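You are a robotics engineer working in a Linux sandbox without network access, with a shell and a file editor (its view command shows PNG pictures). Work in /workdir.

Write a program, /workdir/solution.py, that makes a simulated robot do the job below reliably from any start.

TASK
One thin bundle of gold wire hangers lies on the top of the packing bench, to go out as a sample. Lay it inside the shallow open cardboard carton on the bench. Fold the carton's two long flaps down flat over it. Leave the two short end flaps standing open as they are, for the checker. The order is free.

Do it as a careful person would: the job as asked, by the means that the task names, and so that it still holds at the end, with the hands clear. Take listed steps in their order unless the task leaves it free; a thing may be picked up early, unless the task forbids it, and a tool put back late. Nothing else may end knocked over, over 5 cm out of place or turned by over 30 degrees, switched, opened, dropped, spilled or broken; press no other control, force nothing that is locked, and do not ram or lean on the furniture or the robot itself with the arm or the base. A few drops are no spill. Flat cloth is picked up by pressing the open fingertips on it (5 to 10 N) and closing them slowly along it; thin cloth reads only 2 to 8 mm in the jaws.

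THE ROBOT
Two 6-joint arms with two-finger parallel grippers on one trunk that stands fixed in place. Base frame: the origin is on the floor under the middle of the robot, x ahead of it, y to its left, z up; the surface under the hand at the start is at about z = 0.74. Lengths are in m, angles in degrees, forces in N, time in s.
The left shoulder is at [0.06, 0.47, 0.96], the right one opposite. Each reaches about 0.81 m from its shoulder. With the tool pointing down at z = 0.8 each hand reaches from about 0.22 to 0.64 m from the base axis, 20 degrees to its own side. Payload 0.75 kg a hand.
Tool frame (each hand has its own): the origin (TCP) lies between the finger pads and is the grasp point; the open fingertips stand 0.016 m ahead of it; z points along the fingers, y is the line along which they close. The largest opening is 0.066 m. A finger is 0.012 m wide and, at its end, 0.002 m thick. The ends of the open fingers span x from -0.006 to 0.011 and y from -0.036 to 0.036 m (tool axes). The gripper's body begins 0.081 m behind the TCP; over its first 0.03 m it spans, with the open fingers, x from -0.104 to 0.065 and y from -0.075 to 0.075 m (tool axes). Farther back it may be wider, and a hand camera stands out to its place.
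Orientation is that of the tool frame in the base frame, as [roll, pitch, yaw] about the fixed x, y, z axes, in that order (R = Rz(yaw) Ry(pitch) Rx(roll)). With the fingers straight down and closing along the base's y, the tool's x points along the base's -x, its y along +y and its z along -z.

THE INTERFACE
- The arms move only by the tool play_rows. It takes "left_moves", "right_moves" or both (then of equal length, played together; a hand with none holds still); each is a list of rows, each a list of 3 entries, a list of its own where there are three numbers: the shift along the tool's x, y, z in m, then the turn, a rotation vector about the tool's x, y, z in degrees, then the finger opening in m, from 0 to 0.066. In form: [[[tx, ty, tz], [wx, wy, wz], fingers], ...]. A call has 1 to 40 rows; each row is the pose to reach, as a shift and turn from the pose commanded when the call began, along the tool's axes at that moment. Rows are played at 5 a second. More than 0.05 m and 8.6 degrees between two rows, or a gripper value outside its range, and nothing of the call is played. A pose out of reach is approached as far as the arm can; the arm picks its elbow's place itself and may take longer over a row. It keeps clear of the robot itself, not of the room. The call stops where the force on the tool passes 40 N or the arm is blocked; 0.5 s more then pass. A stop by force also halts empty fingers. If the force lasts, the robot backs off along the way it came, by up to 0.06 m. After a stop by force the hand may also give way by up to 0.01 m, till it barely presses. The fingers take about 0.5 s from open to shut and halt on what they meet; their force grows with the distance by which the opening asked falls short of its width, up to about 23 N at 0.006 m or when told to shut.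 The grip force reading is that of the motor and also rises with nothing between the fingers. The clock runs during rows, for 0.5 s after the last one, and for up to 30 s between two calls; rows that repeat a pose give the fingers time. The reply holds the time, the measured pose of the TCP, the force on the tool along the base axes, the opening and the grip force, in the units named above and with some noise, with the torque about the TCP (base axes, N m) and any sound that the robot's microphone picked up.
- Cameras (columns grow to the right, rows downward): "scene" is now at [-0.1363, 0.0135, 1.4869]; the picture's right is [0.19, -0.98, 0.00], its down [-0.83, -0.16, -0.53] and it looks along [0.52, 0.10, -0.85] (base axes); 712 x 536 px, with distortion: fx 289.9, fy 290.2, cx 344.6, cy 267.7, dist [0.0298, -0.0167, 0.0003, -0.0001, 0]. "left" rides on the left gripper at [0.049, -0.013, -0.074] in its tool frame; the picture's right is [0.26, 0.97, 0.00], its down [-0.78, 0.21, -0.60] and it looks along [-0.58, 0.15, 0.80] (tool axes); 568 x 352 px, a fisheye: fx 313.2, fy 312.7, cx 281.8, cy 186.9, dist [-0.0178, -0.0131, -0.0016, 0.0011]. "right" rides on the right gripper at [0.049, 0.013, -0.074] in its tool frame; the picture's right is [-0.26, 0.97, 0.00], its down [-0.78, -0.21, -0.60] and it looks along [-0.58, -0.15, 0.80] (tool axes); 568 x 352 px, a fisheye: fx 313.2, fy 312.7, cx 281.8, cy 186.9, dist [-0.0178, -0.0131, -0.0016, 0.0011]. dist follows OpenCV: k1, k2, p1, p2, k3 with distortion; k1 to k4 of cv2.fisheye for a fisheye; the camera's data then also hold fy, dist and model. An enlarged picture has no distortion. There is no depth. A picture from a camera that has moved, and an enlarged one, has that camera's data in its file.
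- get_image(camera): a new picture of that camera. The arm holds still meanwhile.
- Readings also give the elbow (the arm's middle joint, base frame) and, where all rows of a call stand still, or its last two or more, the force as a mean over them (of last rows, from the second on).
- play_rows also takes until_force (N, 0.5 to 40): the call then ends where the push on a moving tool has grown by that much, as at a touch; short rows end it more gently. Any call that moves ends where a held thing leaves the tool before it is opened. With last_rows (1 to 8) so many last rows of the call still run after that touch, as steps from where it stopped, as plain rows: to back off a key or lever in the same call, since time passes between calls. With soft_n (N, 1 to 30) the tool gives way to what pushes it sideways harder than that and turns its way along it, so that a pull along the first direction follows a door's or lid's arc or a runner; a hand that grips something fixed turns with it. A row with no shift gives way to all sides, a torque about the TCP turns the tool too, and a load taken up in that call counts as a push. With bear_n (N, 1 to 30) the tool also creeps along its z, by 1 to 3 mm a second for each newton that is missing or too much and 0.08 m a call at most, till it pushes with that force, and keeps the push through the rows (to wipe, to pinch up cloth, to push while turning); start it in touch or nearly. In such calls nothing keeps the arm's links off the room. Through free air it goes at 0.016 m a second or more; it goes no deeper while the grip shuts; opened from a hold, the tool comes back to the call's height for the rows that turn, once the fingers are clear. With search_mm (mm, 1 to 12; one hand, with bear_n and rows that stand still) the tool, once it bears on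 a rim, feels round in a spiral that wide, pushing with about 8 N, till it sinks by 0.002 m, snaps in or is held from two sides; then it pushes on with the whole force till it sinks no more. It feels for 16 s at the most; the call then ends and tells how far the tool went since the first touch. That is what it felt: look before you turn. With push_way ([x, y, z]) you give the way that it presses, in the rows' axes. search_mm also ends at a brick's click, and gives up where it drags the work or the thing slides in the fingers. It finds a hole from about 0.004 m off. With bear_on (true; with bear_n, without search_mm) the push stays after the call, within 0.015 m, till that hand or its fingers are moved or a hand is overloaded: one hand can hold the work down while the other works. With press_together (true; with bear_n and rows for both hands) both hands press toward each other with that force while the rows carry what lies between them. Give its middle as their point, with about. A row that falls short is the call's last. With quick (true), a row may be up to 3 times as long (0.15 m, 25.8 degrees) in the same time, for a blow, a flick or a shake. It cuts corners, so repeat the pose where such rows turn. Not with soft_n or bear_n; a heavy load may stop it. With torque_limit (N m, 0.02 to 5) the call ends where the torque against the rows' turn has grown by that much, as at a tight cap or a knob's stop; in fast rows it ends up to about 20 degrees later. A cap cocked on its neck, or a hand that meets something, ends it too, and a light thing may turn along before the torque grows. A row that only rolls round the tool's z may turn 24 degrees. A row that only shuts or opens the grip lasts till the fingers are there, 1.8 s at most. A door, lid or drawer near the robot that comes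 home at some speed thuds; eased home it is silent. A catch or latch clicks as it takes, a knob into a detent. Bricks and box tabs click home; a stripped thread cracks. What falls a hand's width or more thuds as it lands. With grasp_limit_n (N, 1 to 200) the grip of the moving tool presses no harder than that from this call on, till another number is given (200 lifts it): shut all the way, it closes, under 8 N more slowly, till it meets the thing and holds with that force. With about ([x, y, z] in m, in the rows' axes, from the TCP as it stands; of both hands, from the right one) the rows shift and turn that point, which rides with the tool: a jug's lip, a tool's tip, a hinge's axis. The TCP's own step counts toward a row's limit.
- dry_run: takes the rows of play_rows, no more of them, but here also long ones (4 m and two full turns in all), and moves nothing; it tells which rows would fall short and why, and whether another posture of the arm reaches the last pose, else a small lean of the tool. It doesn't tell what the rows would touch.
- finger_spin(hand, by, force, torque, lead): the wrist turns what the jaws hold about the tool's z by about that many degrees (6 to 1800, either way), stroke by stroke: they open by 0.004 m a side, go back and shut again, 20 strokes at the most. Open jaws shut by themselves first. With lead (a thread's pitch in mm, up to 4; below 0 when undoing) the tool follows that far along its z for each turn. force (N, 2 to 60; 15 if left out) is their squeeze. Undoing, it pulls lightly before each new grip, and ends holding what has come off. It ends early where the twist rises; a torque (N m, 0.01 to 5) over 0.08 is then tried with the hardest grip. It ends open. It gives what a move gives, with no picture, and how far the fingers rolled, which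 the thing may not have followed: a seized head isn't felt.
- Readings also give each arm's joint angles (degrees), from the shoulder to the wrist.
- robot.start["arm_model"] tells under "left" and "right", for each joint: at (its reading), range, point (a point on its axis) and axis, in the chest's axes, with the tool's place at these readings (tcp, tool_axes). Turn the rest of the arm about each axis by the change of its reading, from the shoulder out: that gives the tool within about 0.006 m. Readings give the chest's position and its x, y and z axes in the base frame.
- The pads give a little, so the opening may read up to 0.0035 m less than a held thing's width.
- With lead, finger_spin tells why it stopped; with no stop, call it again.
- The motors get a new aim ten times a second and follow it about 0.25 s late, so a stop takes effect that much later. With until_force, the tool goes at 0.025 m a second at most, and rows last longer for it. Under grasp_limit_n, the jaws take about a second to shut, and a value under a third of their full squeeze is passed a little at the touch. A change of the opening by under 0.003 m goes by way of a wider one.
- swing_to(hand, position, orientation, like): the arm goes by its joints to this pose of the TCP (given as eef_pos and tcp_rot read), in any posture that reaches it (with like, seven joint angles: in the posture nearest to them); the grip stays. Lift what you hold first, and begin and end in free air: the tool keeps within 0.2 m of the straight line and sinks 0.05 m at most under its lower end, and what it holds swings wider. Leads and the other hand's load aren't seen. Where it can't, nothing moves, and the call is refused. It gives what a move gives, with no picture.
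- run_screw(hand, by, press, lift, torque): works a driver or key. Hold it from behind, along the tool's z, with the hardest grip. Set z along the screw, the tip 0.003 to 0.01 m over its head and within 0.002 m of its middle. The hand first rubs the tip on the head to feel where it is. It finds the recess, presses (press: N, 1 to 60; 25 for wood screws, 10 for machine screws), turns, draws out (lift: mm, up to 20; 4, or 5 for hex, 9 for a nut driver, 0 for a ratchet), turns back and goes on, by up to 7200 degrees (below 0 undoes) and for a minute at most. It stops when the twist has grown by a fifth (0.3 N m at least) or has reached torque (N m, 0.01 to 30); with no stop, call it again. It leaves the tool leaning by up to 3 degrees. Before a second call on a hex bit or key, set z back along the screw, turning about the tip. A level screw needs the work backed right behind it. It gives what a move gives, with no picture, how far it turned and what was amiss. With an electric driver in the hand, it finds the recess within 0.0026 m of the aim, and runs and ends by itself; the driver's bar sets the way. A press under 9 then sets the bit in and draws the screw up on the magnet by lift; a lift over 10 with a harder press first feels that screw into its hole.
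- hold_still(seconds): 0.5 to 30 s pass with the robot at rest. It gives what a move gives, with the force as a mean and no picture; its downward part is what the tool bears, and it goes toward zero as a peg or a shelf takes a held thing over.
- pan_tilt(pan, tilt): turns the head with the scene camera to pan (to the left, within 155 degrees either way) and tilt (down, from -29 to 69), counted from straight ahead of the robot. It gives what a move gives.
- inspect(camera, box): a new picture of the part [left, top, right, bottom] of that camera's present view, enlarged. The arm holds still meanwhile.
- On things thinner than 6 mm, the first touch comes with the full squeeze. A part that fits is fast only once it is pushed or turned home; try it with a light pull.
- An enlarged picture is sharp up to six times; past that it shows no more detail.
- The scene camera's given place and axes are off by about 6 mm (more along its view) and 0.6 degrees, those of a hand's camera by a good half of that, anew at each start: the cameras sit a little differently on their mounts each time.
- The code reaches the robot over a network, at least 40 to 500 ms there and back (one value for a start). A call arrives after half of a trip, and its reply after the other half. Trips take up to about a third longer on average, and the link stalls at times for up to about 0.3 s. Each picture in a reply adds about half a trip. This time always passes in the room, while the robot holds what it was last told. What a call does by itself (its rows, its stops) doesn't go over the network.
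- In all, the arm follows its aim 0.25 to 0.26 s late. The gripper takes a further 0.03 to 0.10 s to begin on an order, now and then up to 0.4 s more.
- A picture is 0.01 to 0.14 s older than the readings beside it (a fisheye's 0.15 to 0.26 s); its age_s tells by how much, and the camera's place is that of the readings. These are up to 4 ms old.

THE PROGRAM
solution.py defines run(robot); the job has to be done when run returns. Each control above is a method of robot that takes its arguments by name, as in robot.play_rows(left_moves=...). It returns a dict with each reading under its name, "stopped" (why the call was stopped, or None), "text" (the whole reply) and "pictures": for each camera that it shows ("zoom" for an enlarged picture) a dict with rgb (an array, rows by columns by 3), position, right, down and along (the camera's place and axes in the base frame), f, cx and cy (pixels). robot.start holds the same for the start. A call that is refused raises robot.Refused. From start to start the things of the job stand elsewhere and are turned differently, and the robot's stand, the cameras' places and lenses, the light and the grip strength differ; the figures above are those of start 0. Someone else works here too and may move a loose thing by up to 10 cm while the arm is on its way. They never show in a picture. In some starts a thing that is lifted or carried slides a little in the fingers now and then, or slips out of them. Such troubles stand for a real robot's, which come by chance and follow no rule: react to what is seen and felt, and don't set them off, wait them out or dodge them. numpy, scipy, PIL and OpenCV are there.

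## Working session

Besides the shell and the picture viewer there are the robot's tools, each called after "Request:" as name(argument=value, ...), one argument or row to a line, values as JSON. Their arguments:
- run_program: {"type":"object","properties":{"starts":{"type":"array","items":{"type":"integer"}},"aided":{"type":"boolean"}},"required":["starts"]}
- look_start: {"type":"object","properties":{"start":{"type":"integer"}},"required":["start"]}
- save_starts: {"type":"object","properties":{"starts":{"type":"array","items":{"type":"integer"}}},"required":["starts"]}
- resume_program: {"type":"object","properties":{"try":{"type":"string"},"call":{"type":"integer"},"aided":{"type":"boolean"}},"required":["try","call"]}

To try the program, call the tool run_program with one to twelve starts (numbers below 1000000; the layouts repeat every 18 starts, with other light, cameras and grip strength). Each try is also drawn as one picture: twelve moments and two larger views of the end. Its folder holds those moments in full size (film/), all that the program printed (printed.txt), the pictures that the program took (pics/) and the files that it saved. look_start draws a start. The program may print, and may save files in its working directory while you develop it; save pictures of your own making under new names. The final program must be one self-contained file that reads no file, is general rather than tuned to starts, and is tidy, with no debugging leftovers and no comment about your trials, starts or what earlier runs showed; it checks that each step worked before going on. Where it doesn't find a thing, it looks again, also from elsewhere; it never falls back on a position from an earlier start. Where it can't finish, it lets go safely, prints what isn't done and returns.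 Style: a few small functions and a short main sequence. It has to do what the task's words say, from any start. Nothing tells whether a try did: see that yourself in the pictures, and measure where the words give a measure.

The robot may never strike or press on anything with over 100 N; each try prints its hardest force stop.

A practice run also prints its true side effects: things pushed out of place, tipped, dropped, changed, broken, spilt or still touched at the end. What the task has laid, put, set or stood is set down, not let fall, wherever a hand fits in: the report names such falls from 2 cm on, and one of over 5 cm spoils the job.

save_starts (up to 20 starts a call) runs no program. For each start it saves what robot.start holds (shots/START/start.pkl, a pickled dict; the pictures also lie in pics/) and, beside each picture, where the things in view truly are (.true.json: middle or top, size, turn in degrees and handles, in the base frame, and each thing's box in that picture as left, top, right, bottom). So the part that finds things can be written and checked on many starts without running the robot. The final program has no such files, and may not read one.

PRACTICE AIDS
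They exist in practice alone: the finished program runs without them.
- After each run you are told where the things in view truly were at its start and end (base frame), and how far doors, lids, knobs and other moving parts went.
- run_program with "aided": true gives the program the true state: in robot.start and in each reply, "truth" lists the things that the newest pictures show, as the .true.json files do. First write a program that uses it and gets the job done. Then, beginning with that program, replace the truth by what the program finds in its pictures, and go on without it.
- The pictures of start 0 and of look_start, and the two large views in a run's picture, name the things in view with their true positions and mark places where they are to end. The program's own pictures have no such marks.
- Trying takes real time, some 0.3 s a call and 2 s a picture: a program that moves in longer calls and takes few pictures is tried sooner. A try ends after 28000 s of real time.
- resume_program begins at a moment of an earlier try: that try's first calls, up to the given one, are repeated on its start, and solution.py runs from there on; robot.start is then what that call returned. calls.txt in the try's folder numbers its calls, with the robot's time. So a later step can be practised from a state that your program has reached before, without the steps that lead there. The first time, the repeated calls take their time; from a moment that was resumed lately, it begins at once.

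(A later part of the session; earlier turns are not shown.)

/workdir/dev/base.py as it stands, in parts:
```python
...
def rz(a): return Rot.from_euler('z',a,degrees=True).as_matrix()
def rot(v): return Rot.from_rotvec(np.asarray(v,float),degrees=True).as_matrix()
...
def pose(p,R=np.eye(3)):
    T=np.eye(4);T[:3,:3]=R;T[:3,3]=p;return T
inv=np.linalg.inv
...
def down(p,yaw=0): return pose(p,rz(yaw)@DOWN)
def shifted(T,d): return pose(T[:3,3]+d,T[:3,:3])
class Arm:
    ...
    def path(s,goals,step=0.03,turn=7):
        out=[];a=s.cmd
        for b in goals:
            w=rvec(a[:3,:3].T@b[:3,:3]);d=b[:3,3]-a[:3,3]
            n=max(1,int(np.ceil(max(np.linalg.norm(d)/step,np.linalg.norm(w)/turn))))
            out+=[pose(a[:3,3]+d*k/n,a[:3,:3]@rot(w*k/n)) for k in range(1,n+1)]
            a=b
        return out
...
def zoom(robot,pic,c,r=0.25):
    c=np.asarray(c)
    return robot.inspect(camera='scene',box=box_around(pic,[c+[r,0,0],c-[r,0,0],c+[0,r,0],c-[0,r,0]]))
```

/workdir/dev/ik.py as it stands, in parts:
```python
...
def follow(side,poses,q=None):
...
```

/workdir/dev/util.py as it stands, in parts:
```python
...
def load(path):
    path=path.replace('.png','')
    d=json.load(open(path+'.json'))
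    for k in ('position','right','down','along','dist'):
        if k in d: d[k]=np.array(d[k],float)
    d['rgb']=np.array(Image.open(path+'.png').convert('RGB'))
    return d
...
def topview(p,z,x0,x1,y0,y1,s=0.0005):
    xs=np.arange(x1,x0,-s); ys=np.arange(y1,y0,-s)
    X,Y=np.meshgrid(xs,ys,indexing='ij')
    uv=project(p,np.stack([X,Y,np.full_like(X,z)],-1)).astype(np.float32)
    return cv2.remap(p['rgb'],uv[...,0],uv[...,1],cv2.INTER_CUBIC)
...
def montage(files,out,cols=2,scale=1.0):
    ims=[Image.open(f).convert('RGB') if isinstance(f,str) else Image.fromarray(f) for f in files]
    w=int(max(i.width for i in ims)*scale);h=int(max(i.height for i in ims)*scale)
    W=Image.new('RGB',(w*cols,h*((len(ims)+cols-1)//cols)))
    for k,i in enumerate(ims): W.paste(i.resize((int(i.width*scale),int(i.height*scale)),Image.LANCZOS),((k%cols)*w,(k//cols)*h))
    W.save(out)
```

```bash
cd /workdir; python -c "
import json,glob,pickle,numpy as np
for i in range(18):
    t=json.load(open(glob.glob('shots/%d/pics/*scene*.true.json'%i)[0]))['things']
    d={}
    for x in t: d.setdefault(x['name'],{}).update(x)
    S=pickle.load(open('shots/%d/start.pkl'%i,'rb'))
    c=d['sample carton'];b=d.get('thin hanger bundle',{})
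    print(i,'carton',c.get('centre',c.get('top')),c['yaw'],'bundle',b.get('centre'),'hanger',d.get('wire hanger',{}).get('centre'),'label',d.get('old returns label',{}).get('centre'),'mk',d.get('marker pen',{}).get('centre'),'stamp',d.get('rubber stamp',{}).get('centre'), S['left_eef_pos'],S['right_eef_pos'])
"; python - <<'E'
import sys;sys.path.insert(0,'/workdir/dev')
from util import *
montage(['/workdir/shots/%d/pics/000_scene.png'%i for i in range(18)],'/workdir/pics/all.png',cols=4,scale=0.65)
E
```

```text
0 carton [0.397, -0.067, 0.777] -72.0 bundle [0.378, 0.503, 0.754] hanger [0.725, 0.015, 0.887] label [0.45, -0.46, 1.011] mk [0.41, 0.305, 0.749] stamp [0.5, 0.3, 0.779] [0.3666, 0.2017, 1.0048] [0.3333, -0.1191, 1.0307]
1 carton [0.492, -0.063, 0.777] -71.0 bundle [0.378, 0.453, 0.754] hanger None label [0.45, -0.51, 1.011] mk [0.41, 0.255, 0.749] stamp [0.5, 0.25, 0.779] [0.3264, 0.1384, 1.005] [0.2665, -0.1153, 1.0842]
2 carton [0.404, -0.043, 0.777] 106.0 bundle [0.378, 0.503, 0.754] hanger None label [0.45, -0.46, 1.011] mk [0.41, 0.305, 0.749] stamp [0.5, 0.3, 0.779] [0.2646, 0.1183, 1.0896] [0.2804, -0.0713, 1.0526]
3 carton [0.436, -0.009, 0.777] -52.0 bundle [0.378, 0.503, 0.754] hanger None label [0.45, -0.46, 1.011] mk [0.41, 0.305, 0.749] stamp [0.5, 0.3, 0.779] [0.3635, 0.2069, 1.0348] [0.3294, -0.1301, 1.004]
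4 carton [0.432, -0.068, 0.777] -116.0 bundle [0.378, 0.503, 0.754] hanger None label [0.45, -0.46, 1.011] mk [0.41, 0.305, 0.749] stamp [0.5, 0.3, 0.779] [0.3095, 0.1737, 1.1117] [0.2633, -0.1219, 1.0992]
5 carton [0.46, -0.132, 0.777] 174.0 bundle [0.428, 0.503, 0.754] hanger None label [0.5, -0.46, 1.011] mk [0.46, 0.305, 0.749] stamp [0.55, 0.3, 0.779] [0.3365, 0.11, 1.0042] [0.3669, -0.2006, 1.0371]
6 carton [0.429, -0.059, 0.777] 112.0 bundle [0.378, 0.503, 0.754] hanger None label [0.45, -0.46, 1.011] mk [0.41, 0.305, 0.749] stamp [0.5, 0.3, 0.779] [0.2733, 0.0983, 1.0739] [0.2715, -0.1008, 1.0851]
7 carton [0.5, -0.078, 0.777] -70.0 bundle [0.428, 0.453, 0.754] hanger None label None mk [0.46, 0.255, 0.749] stamp [0.55, 0.25, 0.779] [0.3304, 0.1282, 1.0046] [0.3662, -0.2017, 1.0054]
8 carton [0.374, -0.022, 0.777] 92.0 bundle [0.378, 0.553, 0.754] hanger None label [0.45, -0.41, 1.011] mk [0.41, 0.355, 0.749] stamp [0.5, 0.35, 0.779] [0.3012, 0.1873, 1.1317] [0.3299, -0.128, 1.0044]
9 carton [0.44, -0.05, 0.777] -47.0 bundle [0.378, 0.503, 0.754] hanger None label [0.45, -0.46, 1.011] mk [0.41, 0.305, 0.749] stamp [0.5, 0.3, 0.779] [0.3691, 0.1955, 1.0048] [0.3285, -0.1323, 1.0396]
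10 carton [0.526, -0.219, 0.777] 17.0 bundle [0.478, 0.403, 0.754] hanger None label None mk None stamp None [0.3837, 0.6369, 1.0592] [0.3233, -0.3118, 1.094]
11 carton [0.459, -0.129, 0.777] 150.0 bundle [0.428, 0.503, 0.754] hanger None label [0.5, -0.46, 1.011] mk [0.46, 0.305, 0.749] stamp [0.55, 0.3, 0.779] [0.336, 0.1125, 1.0393] [0.2996, -0.189, 1.1017]
12 carton [0.472, -0.033, 0.777] 9.0 bundle [0.478, 0.503, 0.754] hanger None label None mk None stamp None [0.2991, 0.1904, 1.1341] [0.3328, -0.1213, 1.055]
13 carton [0.444, -0.02, 0.777] 64.0 bundle [0.378, 0.503, 0.754] hanger None label [0.45, -0.46, 1.011] mk [0.41, 0.305, 0.749] stamp [0.5, 0.3, 0.779] [0.3857, 0.2627, 1.0255] [0.3451, -0.0788, 1.0273]
14 carton [0.464, -0.053, 0.777] -96.0 bundle [0.378, 0.453, 0.754] hanger None label [0.45, -0.51, 1.011] mk [0.41, 0.255, 0.749] stamp [0.5, 0.25, 0.779] [0.264, 0.1205, 1.0984] [0.3162, -0.1606, 1.0808]
15 carton [0.473, -0.122, 0.777] -67.0 bundle [0.378, 0.453, 0.754] hanger [0.725, -0.035, 0.887] label [0.45, -0.51, 1.011] mk [0.41, 0.255, 0.749] stamp [0.5, 0.25, 0.779] [0.3436, 0.0847, 1.0252] [0.3478, -0.2328, 1.0578]
16 carton [0.447, -0.008, 0.777] 130.0 bundle [0.428, 0.503, 0.754] hanger None label [0.5, -0.46, 1.011] mk [0.46, 0.305, 0.749] stamp [0.55, 0.3, 0.779] [0.3209, 0.1513, 1.0448] [0.3298, -0.129, 1.0405]
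17 carton [0.425, -0.009, 0.777] -61.0 bundle [0.378, 0.503, 0.754] hanger None label [0.45, -0.46, 1.011] mk [0.41, 0.305, 0.749] stamp [0.5, 0.3, 0.779] [0.3535, 0.2254, 1.0587] [0.2758, -0.0894, 1.0569]
```

View /workdir/pics/all.png

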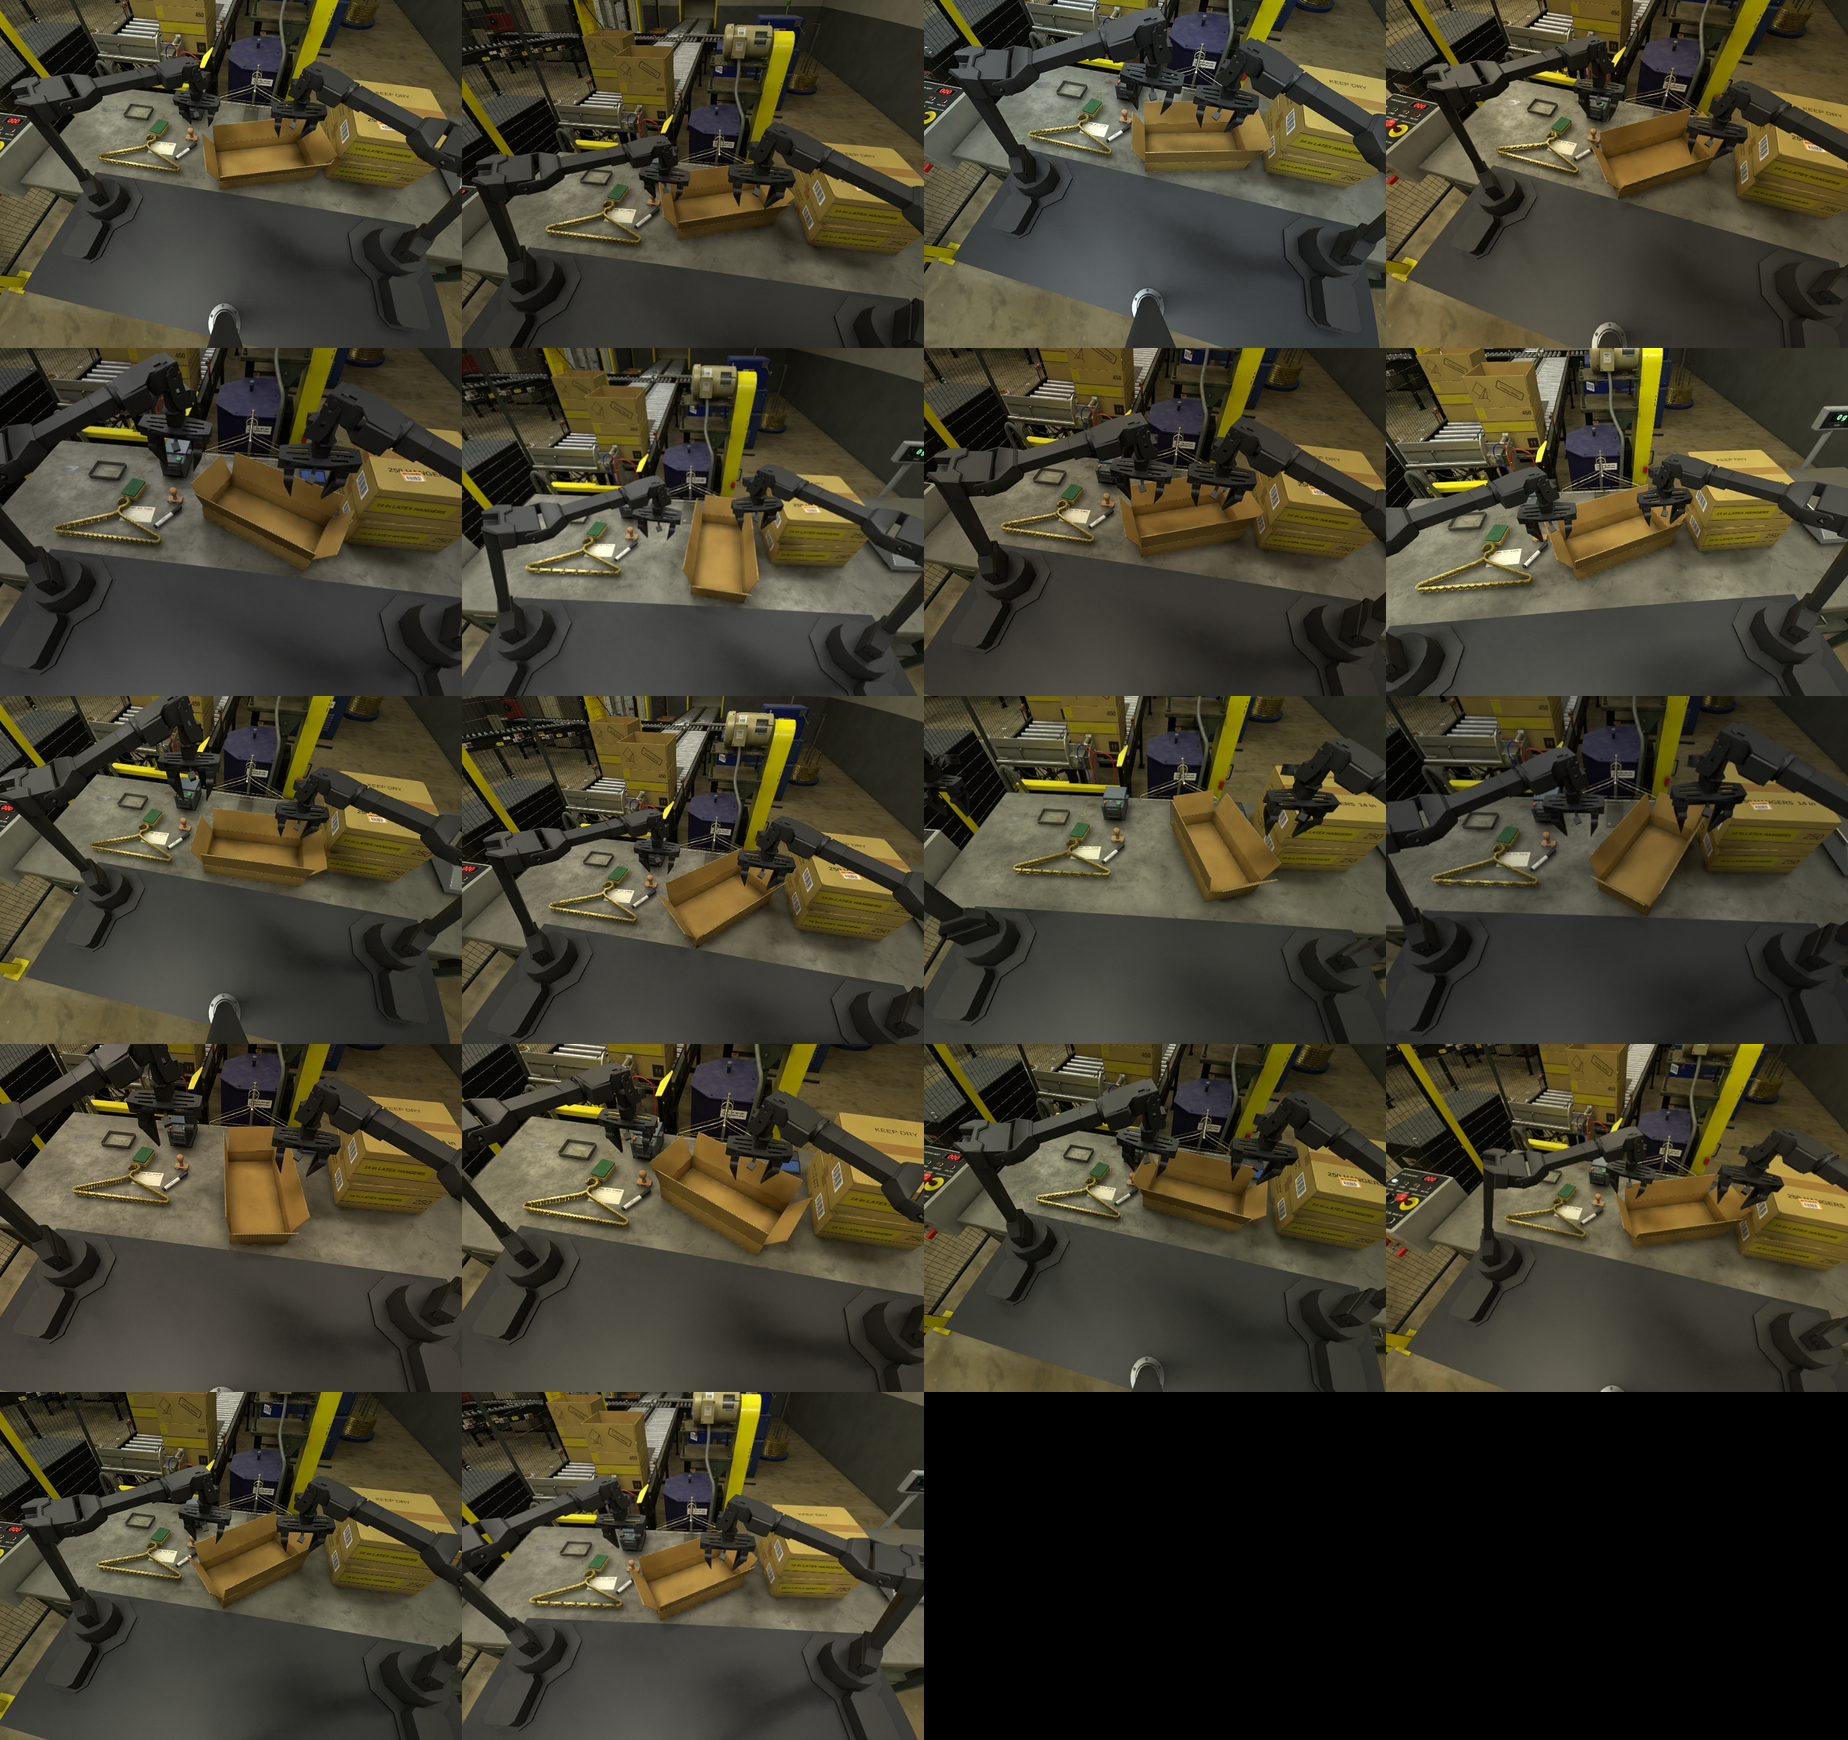

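```bash
cd /workdir; ls runs/007_start0/pics runs/008_start0/pics runs/003_start0/pics runs/002_start0/pics runs/004_start0/pics| grep -v json; python - <<'E'
import sys;sys.path.insert(0,'/workdir/dev')
from util import *
f=sorted(glob.glob('/workdir/runs/008_start0/pics/*zoom.png'))
montage([f[0],f[4],f[5],'/workdir/runs/006_start0/pics/023_zoom.png','/workdir/runs/006_start0/pics/039_zoom.png','/workdir/runs/006_start0/pics/049_zoom.png'],'/workdir/pics/m.png',cols=3,scale=0.9)
E
```

```text
runs/002_start0/pics:
000_left.png
000_right.png
000_scene.png
001_zoom.png
002_zoom.png
003_zoom.png
005_left.png
009_scene.png
013_scene.png
014_left.png
015_right.png
016_zoom.png

runs/003_start0/pics:
000_left.png
000_right.png
000_scene.png
001_scene.png
006_zoom.png
008_left.png
011_zoom.png
016_zoom.png
017_left.png
022_scene.png
027_zoom.png
029_left.png
032_zoom.png
037_zoom.png
038_left.png
043_scene.png
048_zoom.png
050_left.png
052_zoom.png
058_zoom.png
059_left.png

runs/004_start0/pics:
000_left.png
000_right.png
000_scene.png
011_zoom.png
022_zoom.png
035_zoom.png
043_zoom.png

runs/007_start0/pics:
000_left.png
000_right.png
000_scene.png
005_scene.png
006_zoom.png
007_zoom.png
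011_zoom.png
019_zoom.png
023_right.png
024_zoom.png
029_zoom.png
034_scene.png
041_scene.png
042_zoom.png
043_zoom.png

runs/008_start0/pics:
000_left.png
000_right.png
000_scene.png
064_zoom.png
078_zoom.png
091_zoom.png
104_zoom.png
128_zoom.png
141_zoom.png
154_zoom.png
166_zoom.png
```

View /workdir/pics/m.png

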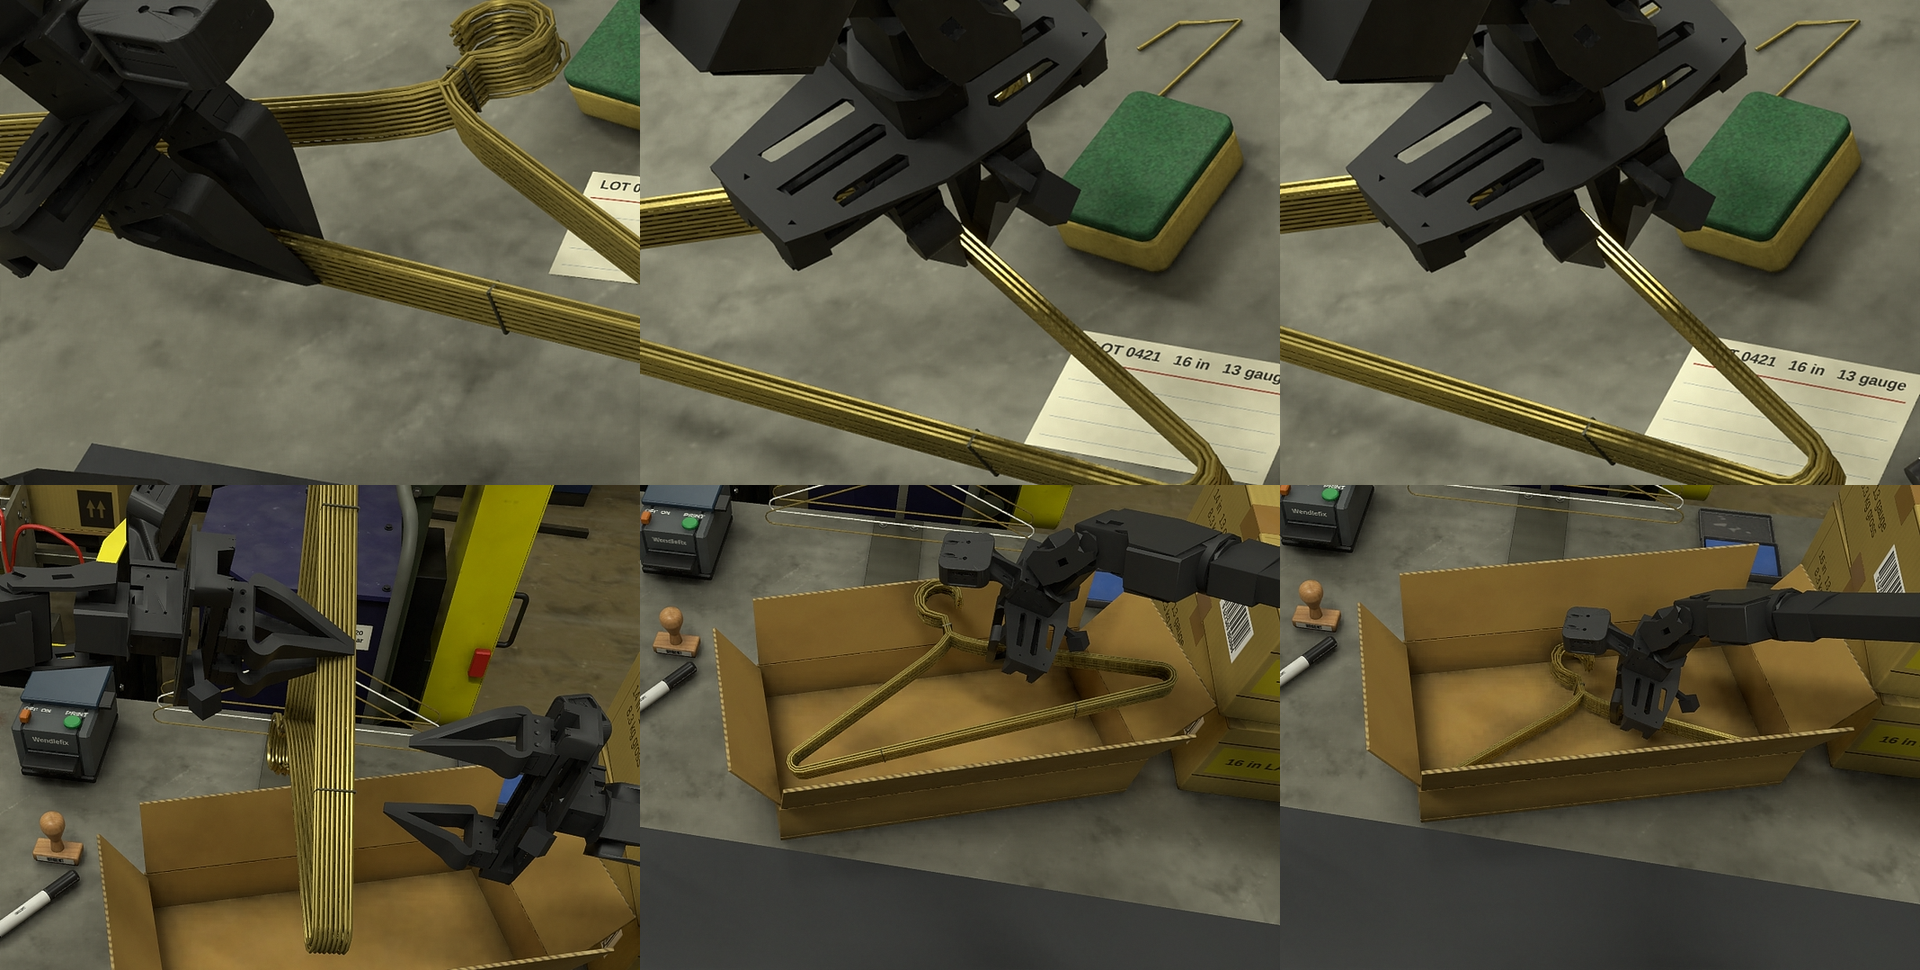

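```bash
cd /workdir/dev; cat > t.py <<'E'
from ik import *
def hold(p,along,lean): return pose(p,rz(along)@rot([0,lean,0])@np.diag([1.,-1,-1]))
GL=hold([-0.028,0.004,0.006],25,-26);GR=hold([0.028,0.004,0.006],-25,28)
for yaw in (-90,-100,-110,-80):
  for p in ([0.37,0.03,1.0],[0.33,0.08,1.0]):
    B=pose([0.378,0.503,0.754],rz(-90));H=pose(p,rz(yaw))
    print(yaw,p)
    print(follow('left',[down([0.3,0.45,1.08]),shifted(B@GL,[0,0,0.1]),B@GL,shifted(B@GL,[0,0,0.25]),H@GL,H@GL@pose([0,0,-0.07])])[0])
    print(follow('right',[down([0.2,-0.33,1.12]),H@GR@pose([0,0,-0.07]),H@GR])[0])
print(S['arm_model']['left']['range'])
E
python t.py
```

```text
-90 [0.37, 0.03, 1.0]
[([5, -22, 109, 0, 94, 5], np.float64(0.0)), ([-26, 8, 126, 34, 52, 66], np.float64(0.0)), ([-26, 25, 128, 46, 37, 49], np.float64(0.0)), ([-26, -6, 111, 27, 78, 82], np.float64(0.0)), ([50, 15, 84, 8, 56, 162], np.float64(0.0)), ([49, 8, 81, 8, 65, 162], np.float64(0.0))]
[([45, -29, 106, 0, 103, 45], np.float64(0.0)), ([54, 17, 71, 6, 65, -12], np.float64(0.0)), ([55, 24, 71, 6, 57, -12], np.float64(0.0))]
-90 [0.33, 0.08, 1.0]
[([5, -22, 109, 0, 94, 5], np.float64(0.0)), ([-26, 8, 126, 34, 52, 66], np.float64(0.0)), ([-26, 25, 128, 46, 37, 49], np.float64(0.0)), ([-26, -6, 111, 27, 78, 82], np.float64(0.0)), ([50, 3, 100, 8, 51, 161], np.float64(0.0)), ([49, -4, 97, 8, 62, 161], np.float64(0.0))]
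[([45, -29, 106, 0, 103, 45], np.float64(0.0)), ([62, 21, 64, 2, 67, -4], np.float64(0.0)), ([62, 29, 64, 2, 60, -4], np.float64(0.0))]
-100 [0.37, 0.03, 1.0]
[([5, -22, 109, 0, 94, 5], np.float64(0.0)), ([-26, 8, 126, 34, 52, 66], np.float64(0.0)), ([-26, 25, 128, 46, 37, 49], np.float64(0.0)), ([-26, -6, 111, 27, 78, 82], np.float64(0.0)), ([48, 17, 81, 13, 59, 148], np.float64(0.0)), ([46, 11, 78, 13, 68, 149], np.float64(0.0))]
[([45, -29, 106, 0, 103, 45], np.float64(0.0)), ([57, 16, 72, -1, 64, 2], np.float64(0.0)), ([57, 23, 73, -1, 56, 2], np.float64(0.0))]
-100 [0.33, 0.08, 1.0]
[([5, -22, 109, 0, 94, 5], np.float64(0.0)), ([-26, 8, 126, 34, 52, 66], np.float64(0.0)), ([-26, 25, 128, 46, 37, 49], np.float64(0.0)), ([-26, -6, 111, 27, 78, 82], np.float64(0.0)), ([47, 5, 98, 14, 54, 146], np.float64(0.0)), ([45, -2, 94, 14, 65, 147], np.float64(0.0))]
[([45, -29, 106, 0, 103, 45], np.float64(0.0)), ([65, 21, 64, -5, 67, 11], np.float64(0.0)), ([64, 28, 64, -5, 60, 11], np.float64(0.0))]
-110 [0.37, 0.03, 1.0]
[([5, -22, 109, 0, 94, 5], np.float64(0.0)), ([-26, 8, 126, 34, 52, 66], np.float64(0.0)), ([-26, 25, 128, 46, 37, 49], np.float64(0.0)), ([-26, -6, 111, 27, 78, 82], np.float64(0.0)), ([46, 20, 77, 18, 63, 136], np.float64(0.0)), ([44, 14, 73, 18, 73, 136], np.float64(0.0))]
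[([45, -29, 106, 0, 103, 45], np.float64(0.0)), ([61, 16, 72, -8, 65, 17], np.float64(0.0)), ([60, 23, 73, -8, 57, 17], np.float64(0.0))]
-110 [0.33, 0.08, 1.0]
[([5, -22, 109, 0, 94, 5], np.float64(0.0)), ([-26, 8, 126, 34, 52, 66], np.float64(0.0)), ([-26, 25, 128, 46, 37, 49], np.float64(0.0)), ([-26, -6, 111, 27, 78, 82], np.float64(0.0)), ([45, 8, 95, 19, 59, 133], np.float64(0.0)), ([42, 2, 90, 19, 69, 133], np.float64(0.0))]
[([45, -29, 106, 0, 103, 45], np.float64(0.0)), ([68, 22, 62, -11, 70, 24], np.float64(0.0)), ([67, 29, 63, -11, 62, 24], np.float64(0.0))]
-80 [0.37, 0.03, 1.0]
[([5, -22, 109, 0, 94, 5], np.float64(0.0)), ([-26, 8, 126, 34, 52, 66], np.float64(0.0)), ([-26, 25, 128, 46, 37, 49], np.float64(0.0)), ([-26, -6, 111, 27, 78, 82], np.float64(0.0)), ([53, 14, 85, 1, 54, 177], np.float64(0.0)), ([53, 7, 83, 1, 64, 177], np.float64(0.0))]
[([45, -29, 106, 0, 103, 45], np.float64(0.0)), ([51, 19, 67, 12, 68, -26], np.float64(0.0)), ([52, 26, 69, 12, 60, -26], np.float64(0.0))]
-80 [0.33, 0.08, 1.0]
[([5, -22, 109, 0, 94, 5], np.float64(0.0)), ([-26, 8, 126, 34, 52, 66], np.float64(0.0)), ([-26, 25, 128, 46, 37, 49], np.float64(0.0)), ([-26, -6, 111, 27, 78, 82], np.float64(0.0)), ([53, 2, 101, 1, 50, 177], np.float64(0.0)), ([53, -5, 98, 1, 61, 177], np.float64(0.0))]
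[([45, -29, 106, 0, 103, 45], np.float64(0.0)), ([58, 23, 61, 8, 69, -18], np.float64(0.0)), ([60, 30, 61, 8, 62, -18], np.float64(0.0))]
[[-175.0, 175.0], [-104.0, 70.0], [0.0, 0.0], [2.0, 178.0], [-175.0, 175.0], [-105.0, 126.0], [-175.0, 175.0]]
```

```bash
cd /workdir; python - <<'E'
import sys;sys.path.insert(0,'/workdir/dev')
from util import *
ims=[]
for i in (5,10,11,12,15,8):
    p=load('shots/%d/pics/000_scene'%i)
    t=json.load(open(glob.glob('shots/%d/pics/*scene*.true.json'%i)[0]))['things']
    d={}
    for x in t: d.setdefault(x['name'],{}).update(x)
    c=d['sample carton'];cc=np.array(c.get('centre',c.get('top')))
    s=0.0015
    im=np.ascontiguousarray(topview(p,1.01,0.1,0.9,-0.75,0.2,s))
    def px(x,y): return (int((0.2-y)/s),int((0.9-x)/s))
    for x in np.arange(0.1,0.9,0.1): cv2.line(im,px(x,0.2),px(x,-0.75),(255,255,255),1);cv2.putText(im,'%.1f'%x,px(x,0.2),0,0.5,(255,255,255))
    for y in np.arange(-0.7,0.2,0.1): cv2.line(im,px(0.1,y),px(0.9,y),(255,255,255),1);cv2.putText(im,'%.1f'%y,px(0.11,y),0,0.5,(255,255,255))
    a=np.radians(c['yaw']);U=np.array([np.cos(a),np.sin(a)]);V=np.array([-U[1],U[0]])
    for (h,w,col) in ((0.2125,0.105,(255,0,0)),(0.2125,0.16,(0,255,255)),(0.26,0.105,(0,255,0))):
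        cv2.polylines(im,[np.array([px(*(cc[:2]+i_*h*U+j*w*V)) for i_,j in ((1,1),(1,-1),(-1,-1),(-1,1))])],True,col,1)
    ims.append(im)
montage(ims,'pics/m.png',cols=3)
E
```

```text
(no output)
```

View /workdir/pics/m.png

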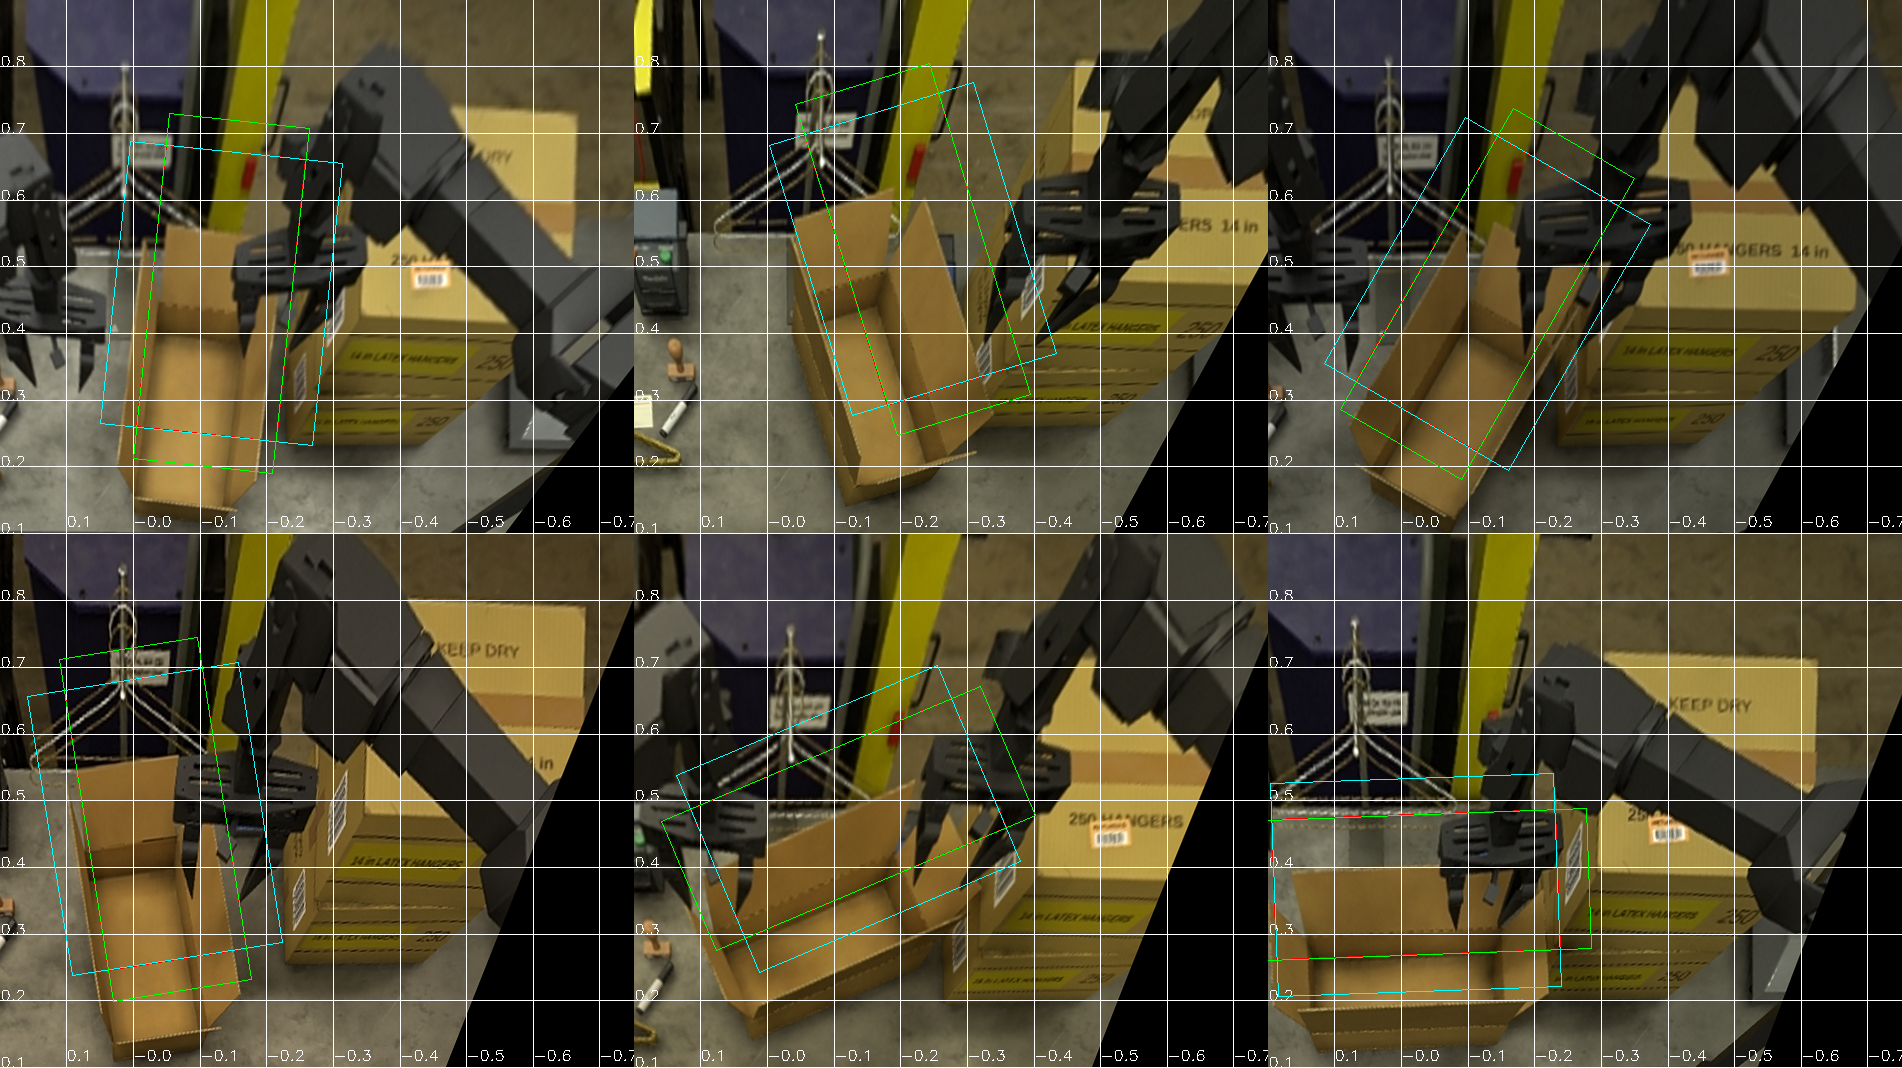

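```bash
cd /workdir/dev; cat > lay.py <<'E'
import json,glob,numpy as np
LAY=[]
for i in range(18):
    t=json.load(open(glob.glob('/workdir/shots/%d/pics/*scene*.true.json'%i)[0]))['things']
    d={}
    for x in t: d.setdefault(x['name'],{}).update(x)
    c=d['sample carton'];LAY.append((c['centre'][0],c['centre'][1],c['yaw'],d['thin hanger bundle']['centre']))
E
cat > t.py <<'E'
from ik import *
from lay import LAY
SH={'left':np.array([0.06,0.47,0.96]),'right':np.array([0.06,-0.47,0.96])}
def hold(p,along,lean): return pose(p,rz(along)@rot([0,lean,0])@np.diag([1.,-1,-1]))
GR=hold([0.028,0.004,0.006],-25,28)
def need(sh,p):
    h=np.linalg.norm((p-sh)[:2])
    for l in range(0,70):
        a=np.radians(l)
        if np.hypot(h-0.216*np.sin(a),p[2]+0.216*np.cos(a)-0.96)<0.595: return l
for i,(x,y,yaw,b) in enumerate(LAY):
    C=pose([x,y,0],rz(yaw));out=[]
    for s in (1,-1):
        o=[]
        for n,sh in SH.items():
            u=np.clip((inv(C)@[*sh,1])[0],-0.15,0.15)
            p=(C@[u,s*0.16,0.872,1])[:3]
            o.append((round(np.linalg.norm((p-sh)[:2]),3),n,round(u,2),need(sh,p),need(sh,p+[0,0,0.06]),need(sh,(C@[u*0.7,s*0.04,0.81,1])[:3]),np.round(p[:2],2).tolist()))
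        out.append([float(v) if isinstance(v,np.floating) else v for v in min(o)])
    r=[]
    for a in (0,180):
        Cc=pose([x,y,0.761],rz(yaw+a))
        r.append([round(float(np.linalg.norm((shifted(Cc,[0,0,z])@pose([0,0,0],rot([t,0,0]))@GR@[0,0,-0.2,1])[:3]-SH['right'])),3) for z,t in ((0.21,0),(0.21,10),(0,0))])
    print(i,yaw,out,min(r))
E
python t.py
```

```text
0 -72.0 [[0.561, 'left', -0.15, 0, 0, 0, [0.5, 0.13]], [0.313, 'right', 0.15, 0, 0, 0, [0.29, -0.26]]] [0.482, 0.452, 0.442]
1 -71.0 [[0.633, 'left', -0.15, 14, 18, 4, [0.59, 0.13]], [0.392, 'right', 0.15, 0, 0, 0, [0.39, -0.26]]] [0.557, 0.525, 0.522]
2 106.0 [[0.333, 'right', -0.15, 0, 0, 0, [0.29, -0.23]], [0.56, 'left', 0.15, 0, 0, 0, [0.52, 0.15]]] [0.499, 0.47, 0.46]
3 -52.0 [[0.486, 'left', -0.15, 0, 0, 0, [0.47, 0.21]], [0.42, 'right', 0.13, 0, 0, 0, [0.39, -0.21]]] [0.578, 0.546, 0.545]
4 -116.0 [[0.491, 'right', 0.15, 0, 0, 0, [0.51, -0.27]], [0.374, 'right', 0.15, 0, 0, 0, [0.22, -0.13]]] [0.471, 0.46, 0.429]
5 174.0 [[0.304, 'right', 0.15, 0, 0, 0, [0.29, -0.28]], [0.504, 'left', 0.15, 0, 0, 10, [0.33, 0.04]]] [0.52, 0.542, 0.483]
6 112.0 [[0.349, 'right', -0.15, 0, 0, 0, [0.34, -0.26]], [0.567, 'left', 0.15, 0, 1, 0, [0.52, 0.14]]] [0.516, 0.485, 0.479]
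7 -70.0 [[0.644, 'left', -0.15, 17, 21, 8, [0.6, 0.12]], [0.393, 'right', 0.15, 0, 0, 0, [0.4, -0.27]]] [0.557, 0.525, 0.523]
8 92.0 [[0.333, 'right', -0.15, 0, 0, 0, [0.22, -0.18]], [0.567, 'right', -0.15, 0, 1, 0, [0.54, -0.17]]] [0.478, 0.456, 0.437]
9 -47.0 [[0.496, 'left', -0.15, 0, 0, 0, [0.45, 0.17]], [0.404, 'right', 0.05, 0, 0, 0, [0.36, -0.19]]] [0.567, 0.535, 0.533]
10 17.0 [[0.454, 'right', -0.15, 0, 0, 0, [0.34, -0.11]], [0.373, 'right', -0.15, 0, 0, 0, [0.43, -0.42]]] [0.471, 0.477, 0.43]
11 150.0 [[0.336, 'right', 0.15, 0, 0, 0, [0.25, -0.19]], [0.52, 'left', 0.15, 0, 0, 5, [0.41, 0.08]]] [0.568, 0.594, 0.534]
12 9.0 [[0.439, 'left', -0.15, 0, 0, 0, [0.3, 0.1]], [0.386, 'right', -0.15, 0, 0, 0, [0.35, -0.21]]] [0.575, 0.595, 0.542]
13 64.0 [[0.418, 'left', 0.15, 0, 0, 0, [0.37, 0.18]], [0.523, 'right', -0.15, 0, 0, 0, [0.52, -0.22]]] [0.511, 0.502, 0.473]
14 -96.0 [[0.602, 'right', 0.15, 6, 10, 0, [0.61, -0.22]], [0.365, 'right', 0.15, 0, 0, 0, [0.29, -0.19]]] [0.51, 0.487, 0.472]
15 -67.0 [[0.636, 'left', -0.15, 15, 19, 11, [0.56, 0.08]], [0.356, 'right', 0.15, 0, 0, 0, [0.38, -0.32]]] [0.52, 0.488, 0.483]
16 130.0 [[0.433, 'right', -0.11, 0, 0, 0, [0.39, -0.19]], [0.488, 'left', 0.15, 0, 0, 0, [0.47, 0.21]]] [0.59, 0.558, 0.558]
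17 -61.0 [[0.51, 'left', -0.15, 0, 0, 0, [0.49, 0.2]], [0.39, 'right', 0.15, 0, 0, 0, [0.36, -0.22]]] [0.554, 0.523, 0.52]
```

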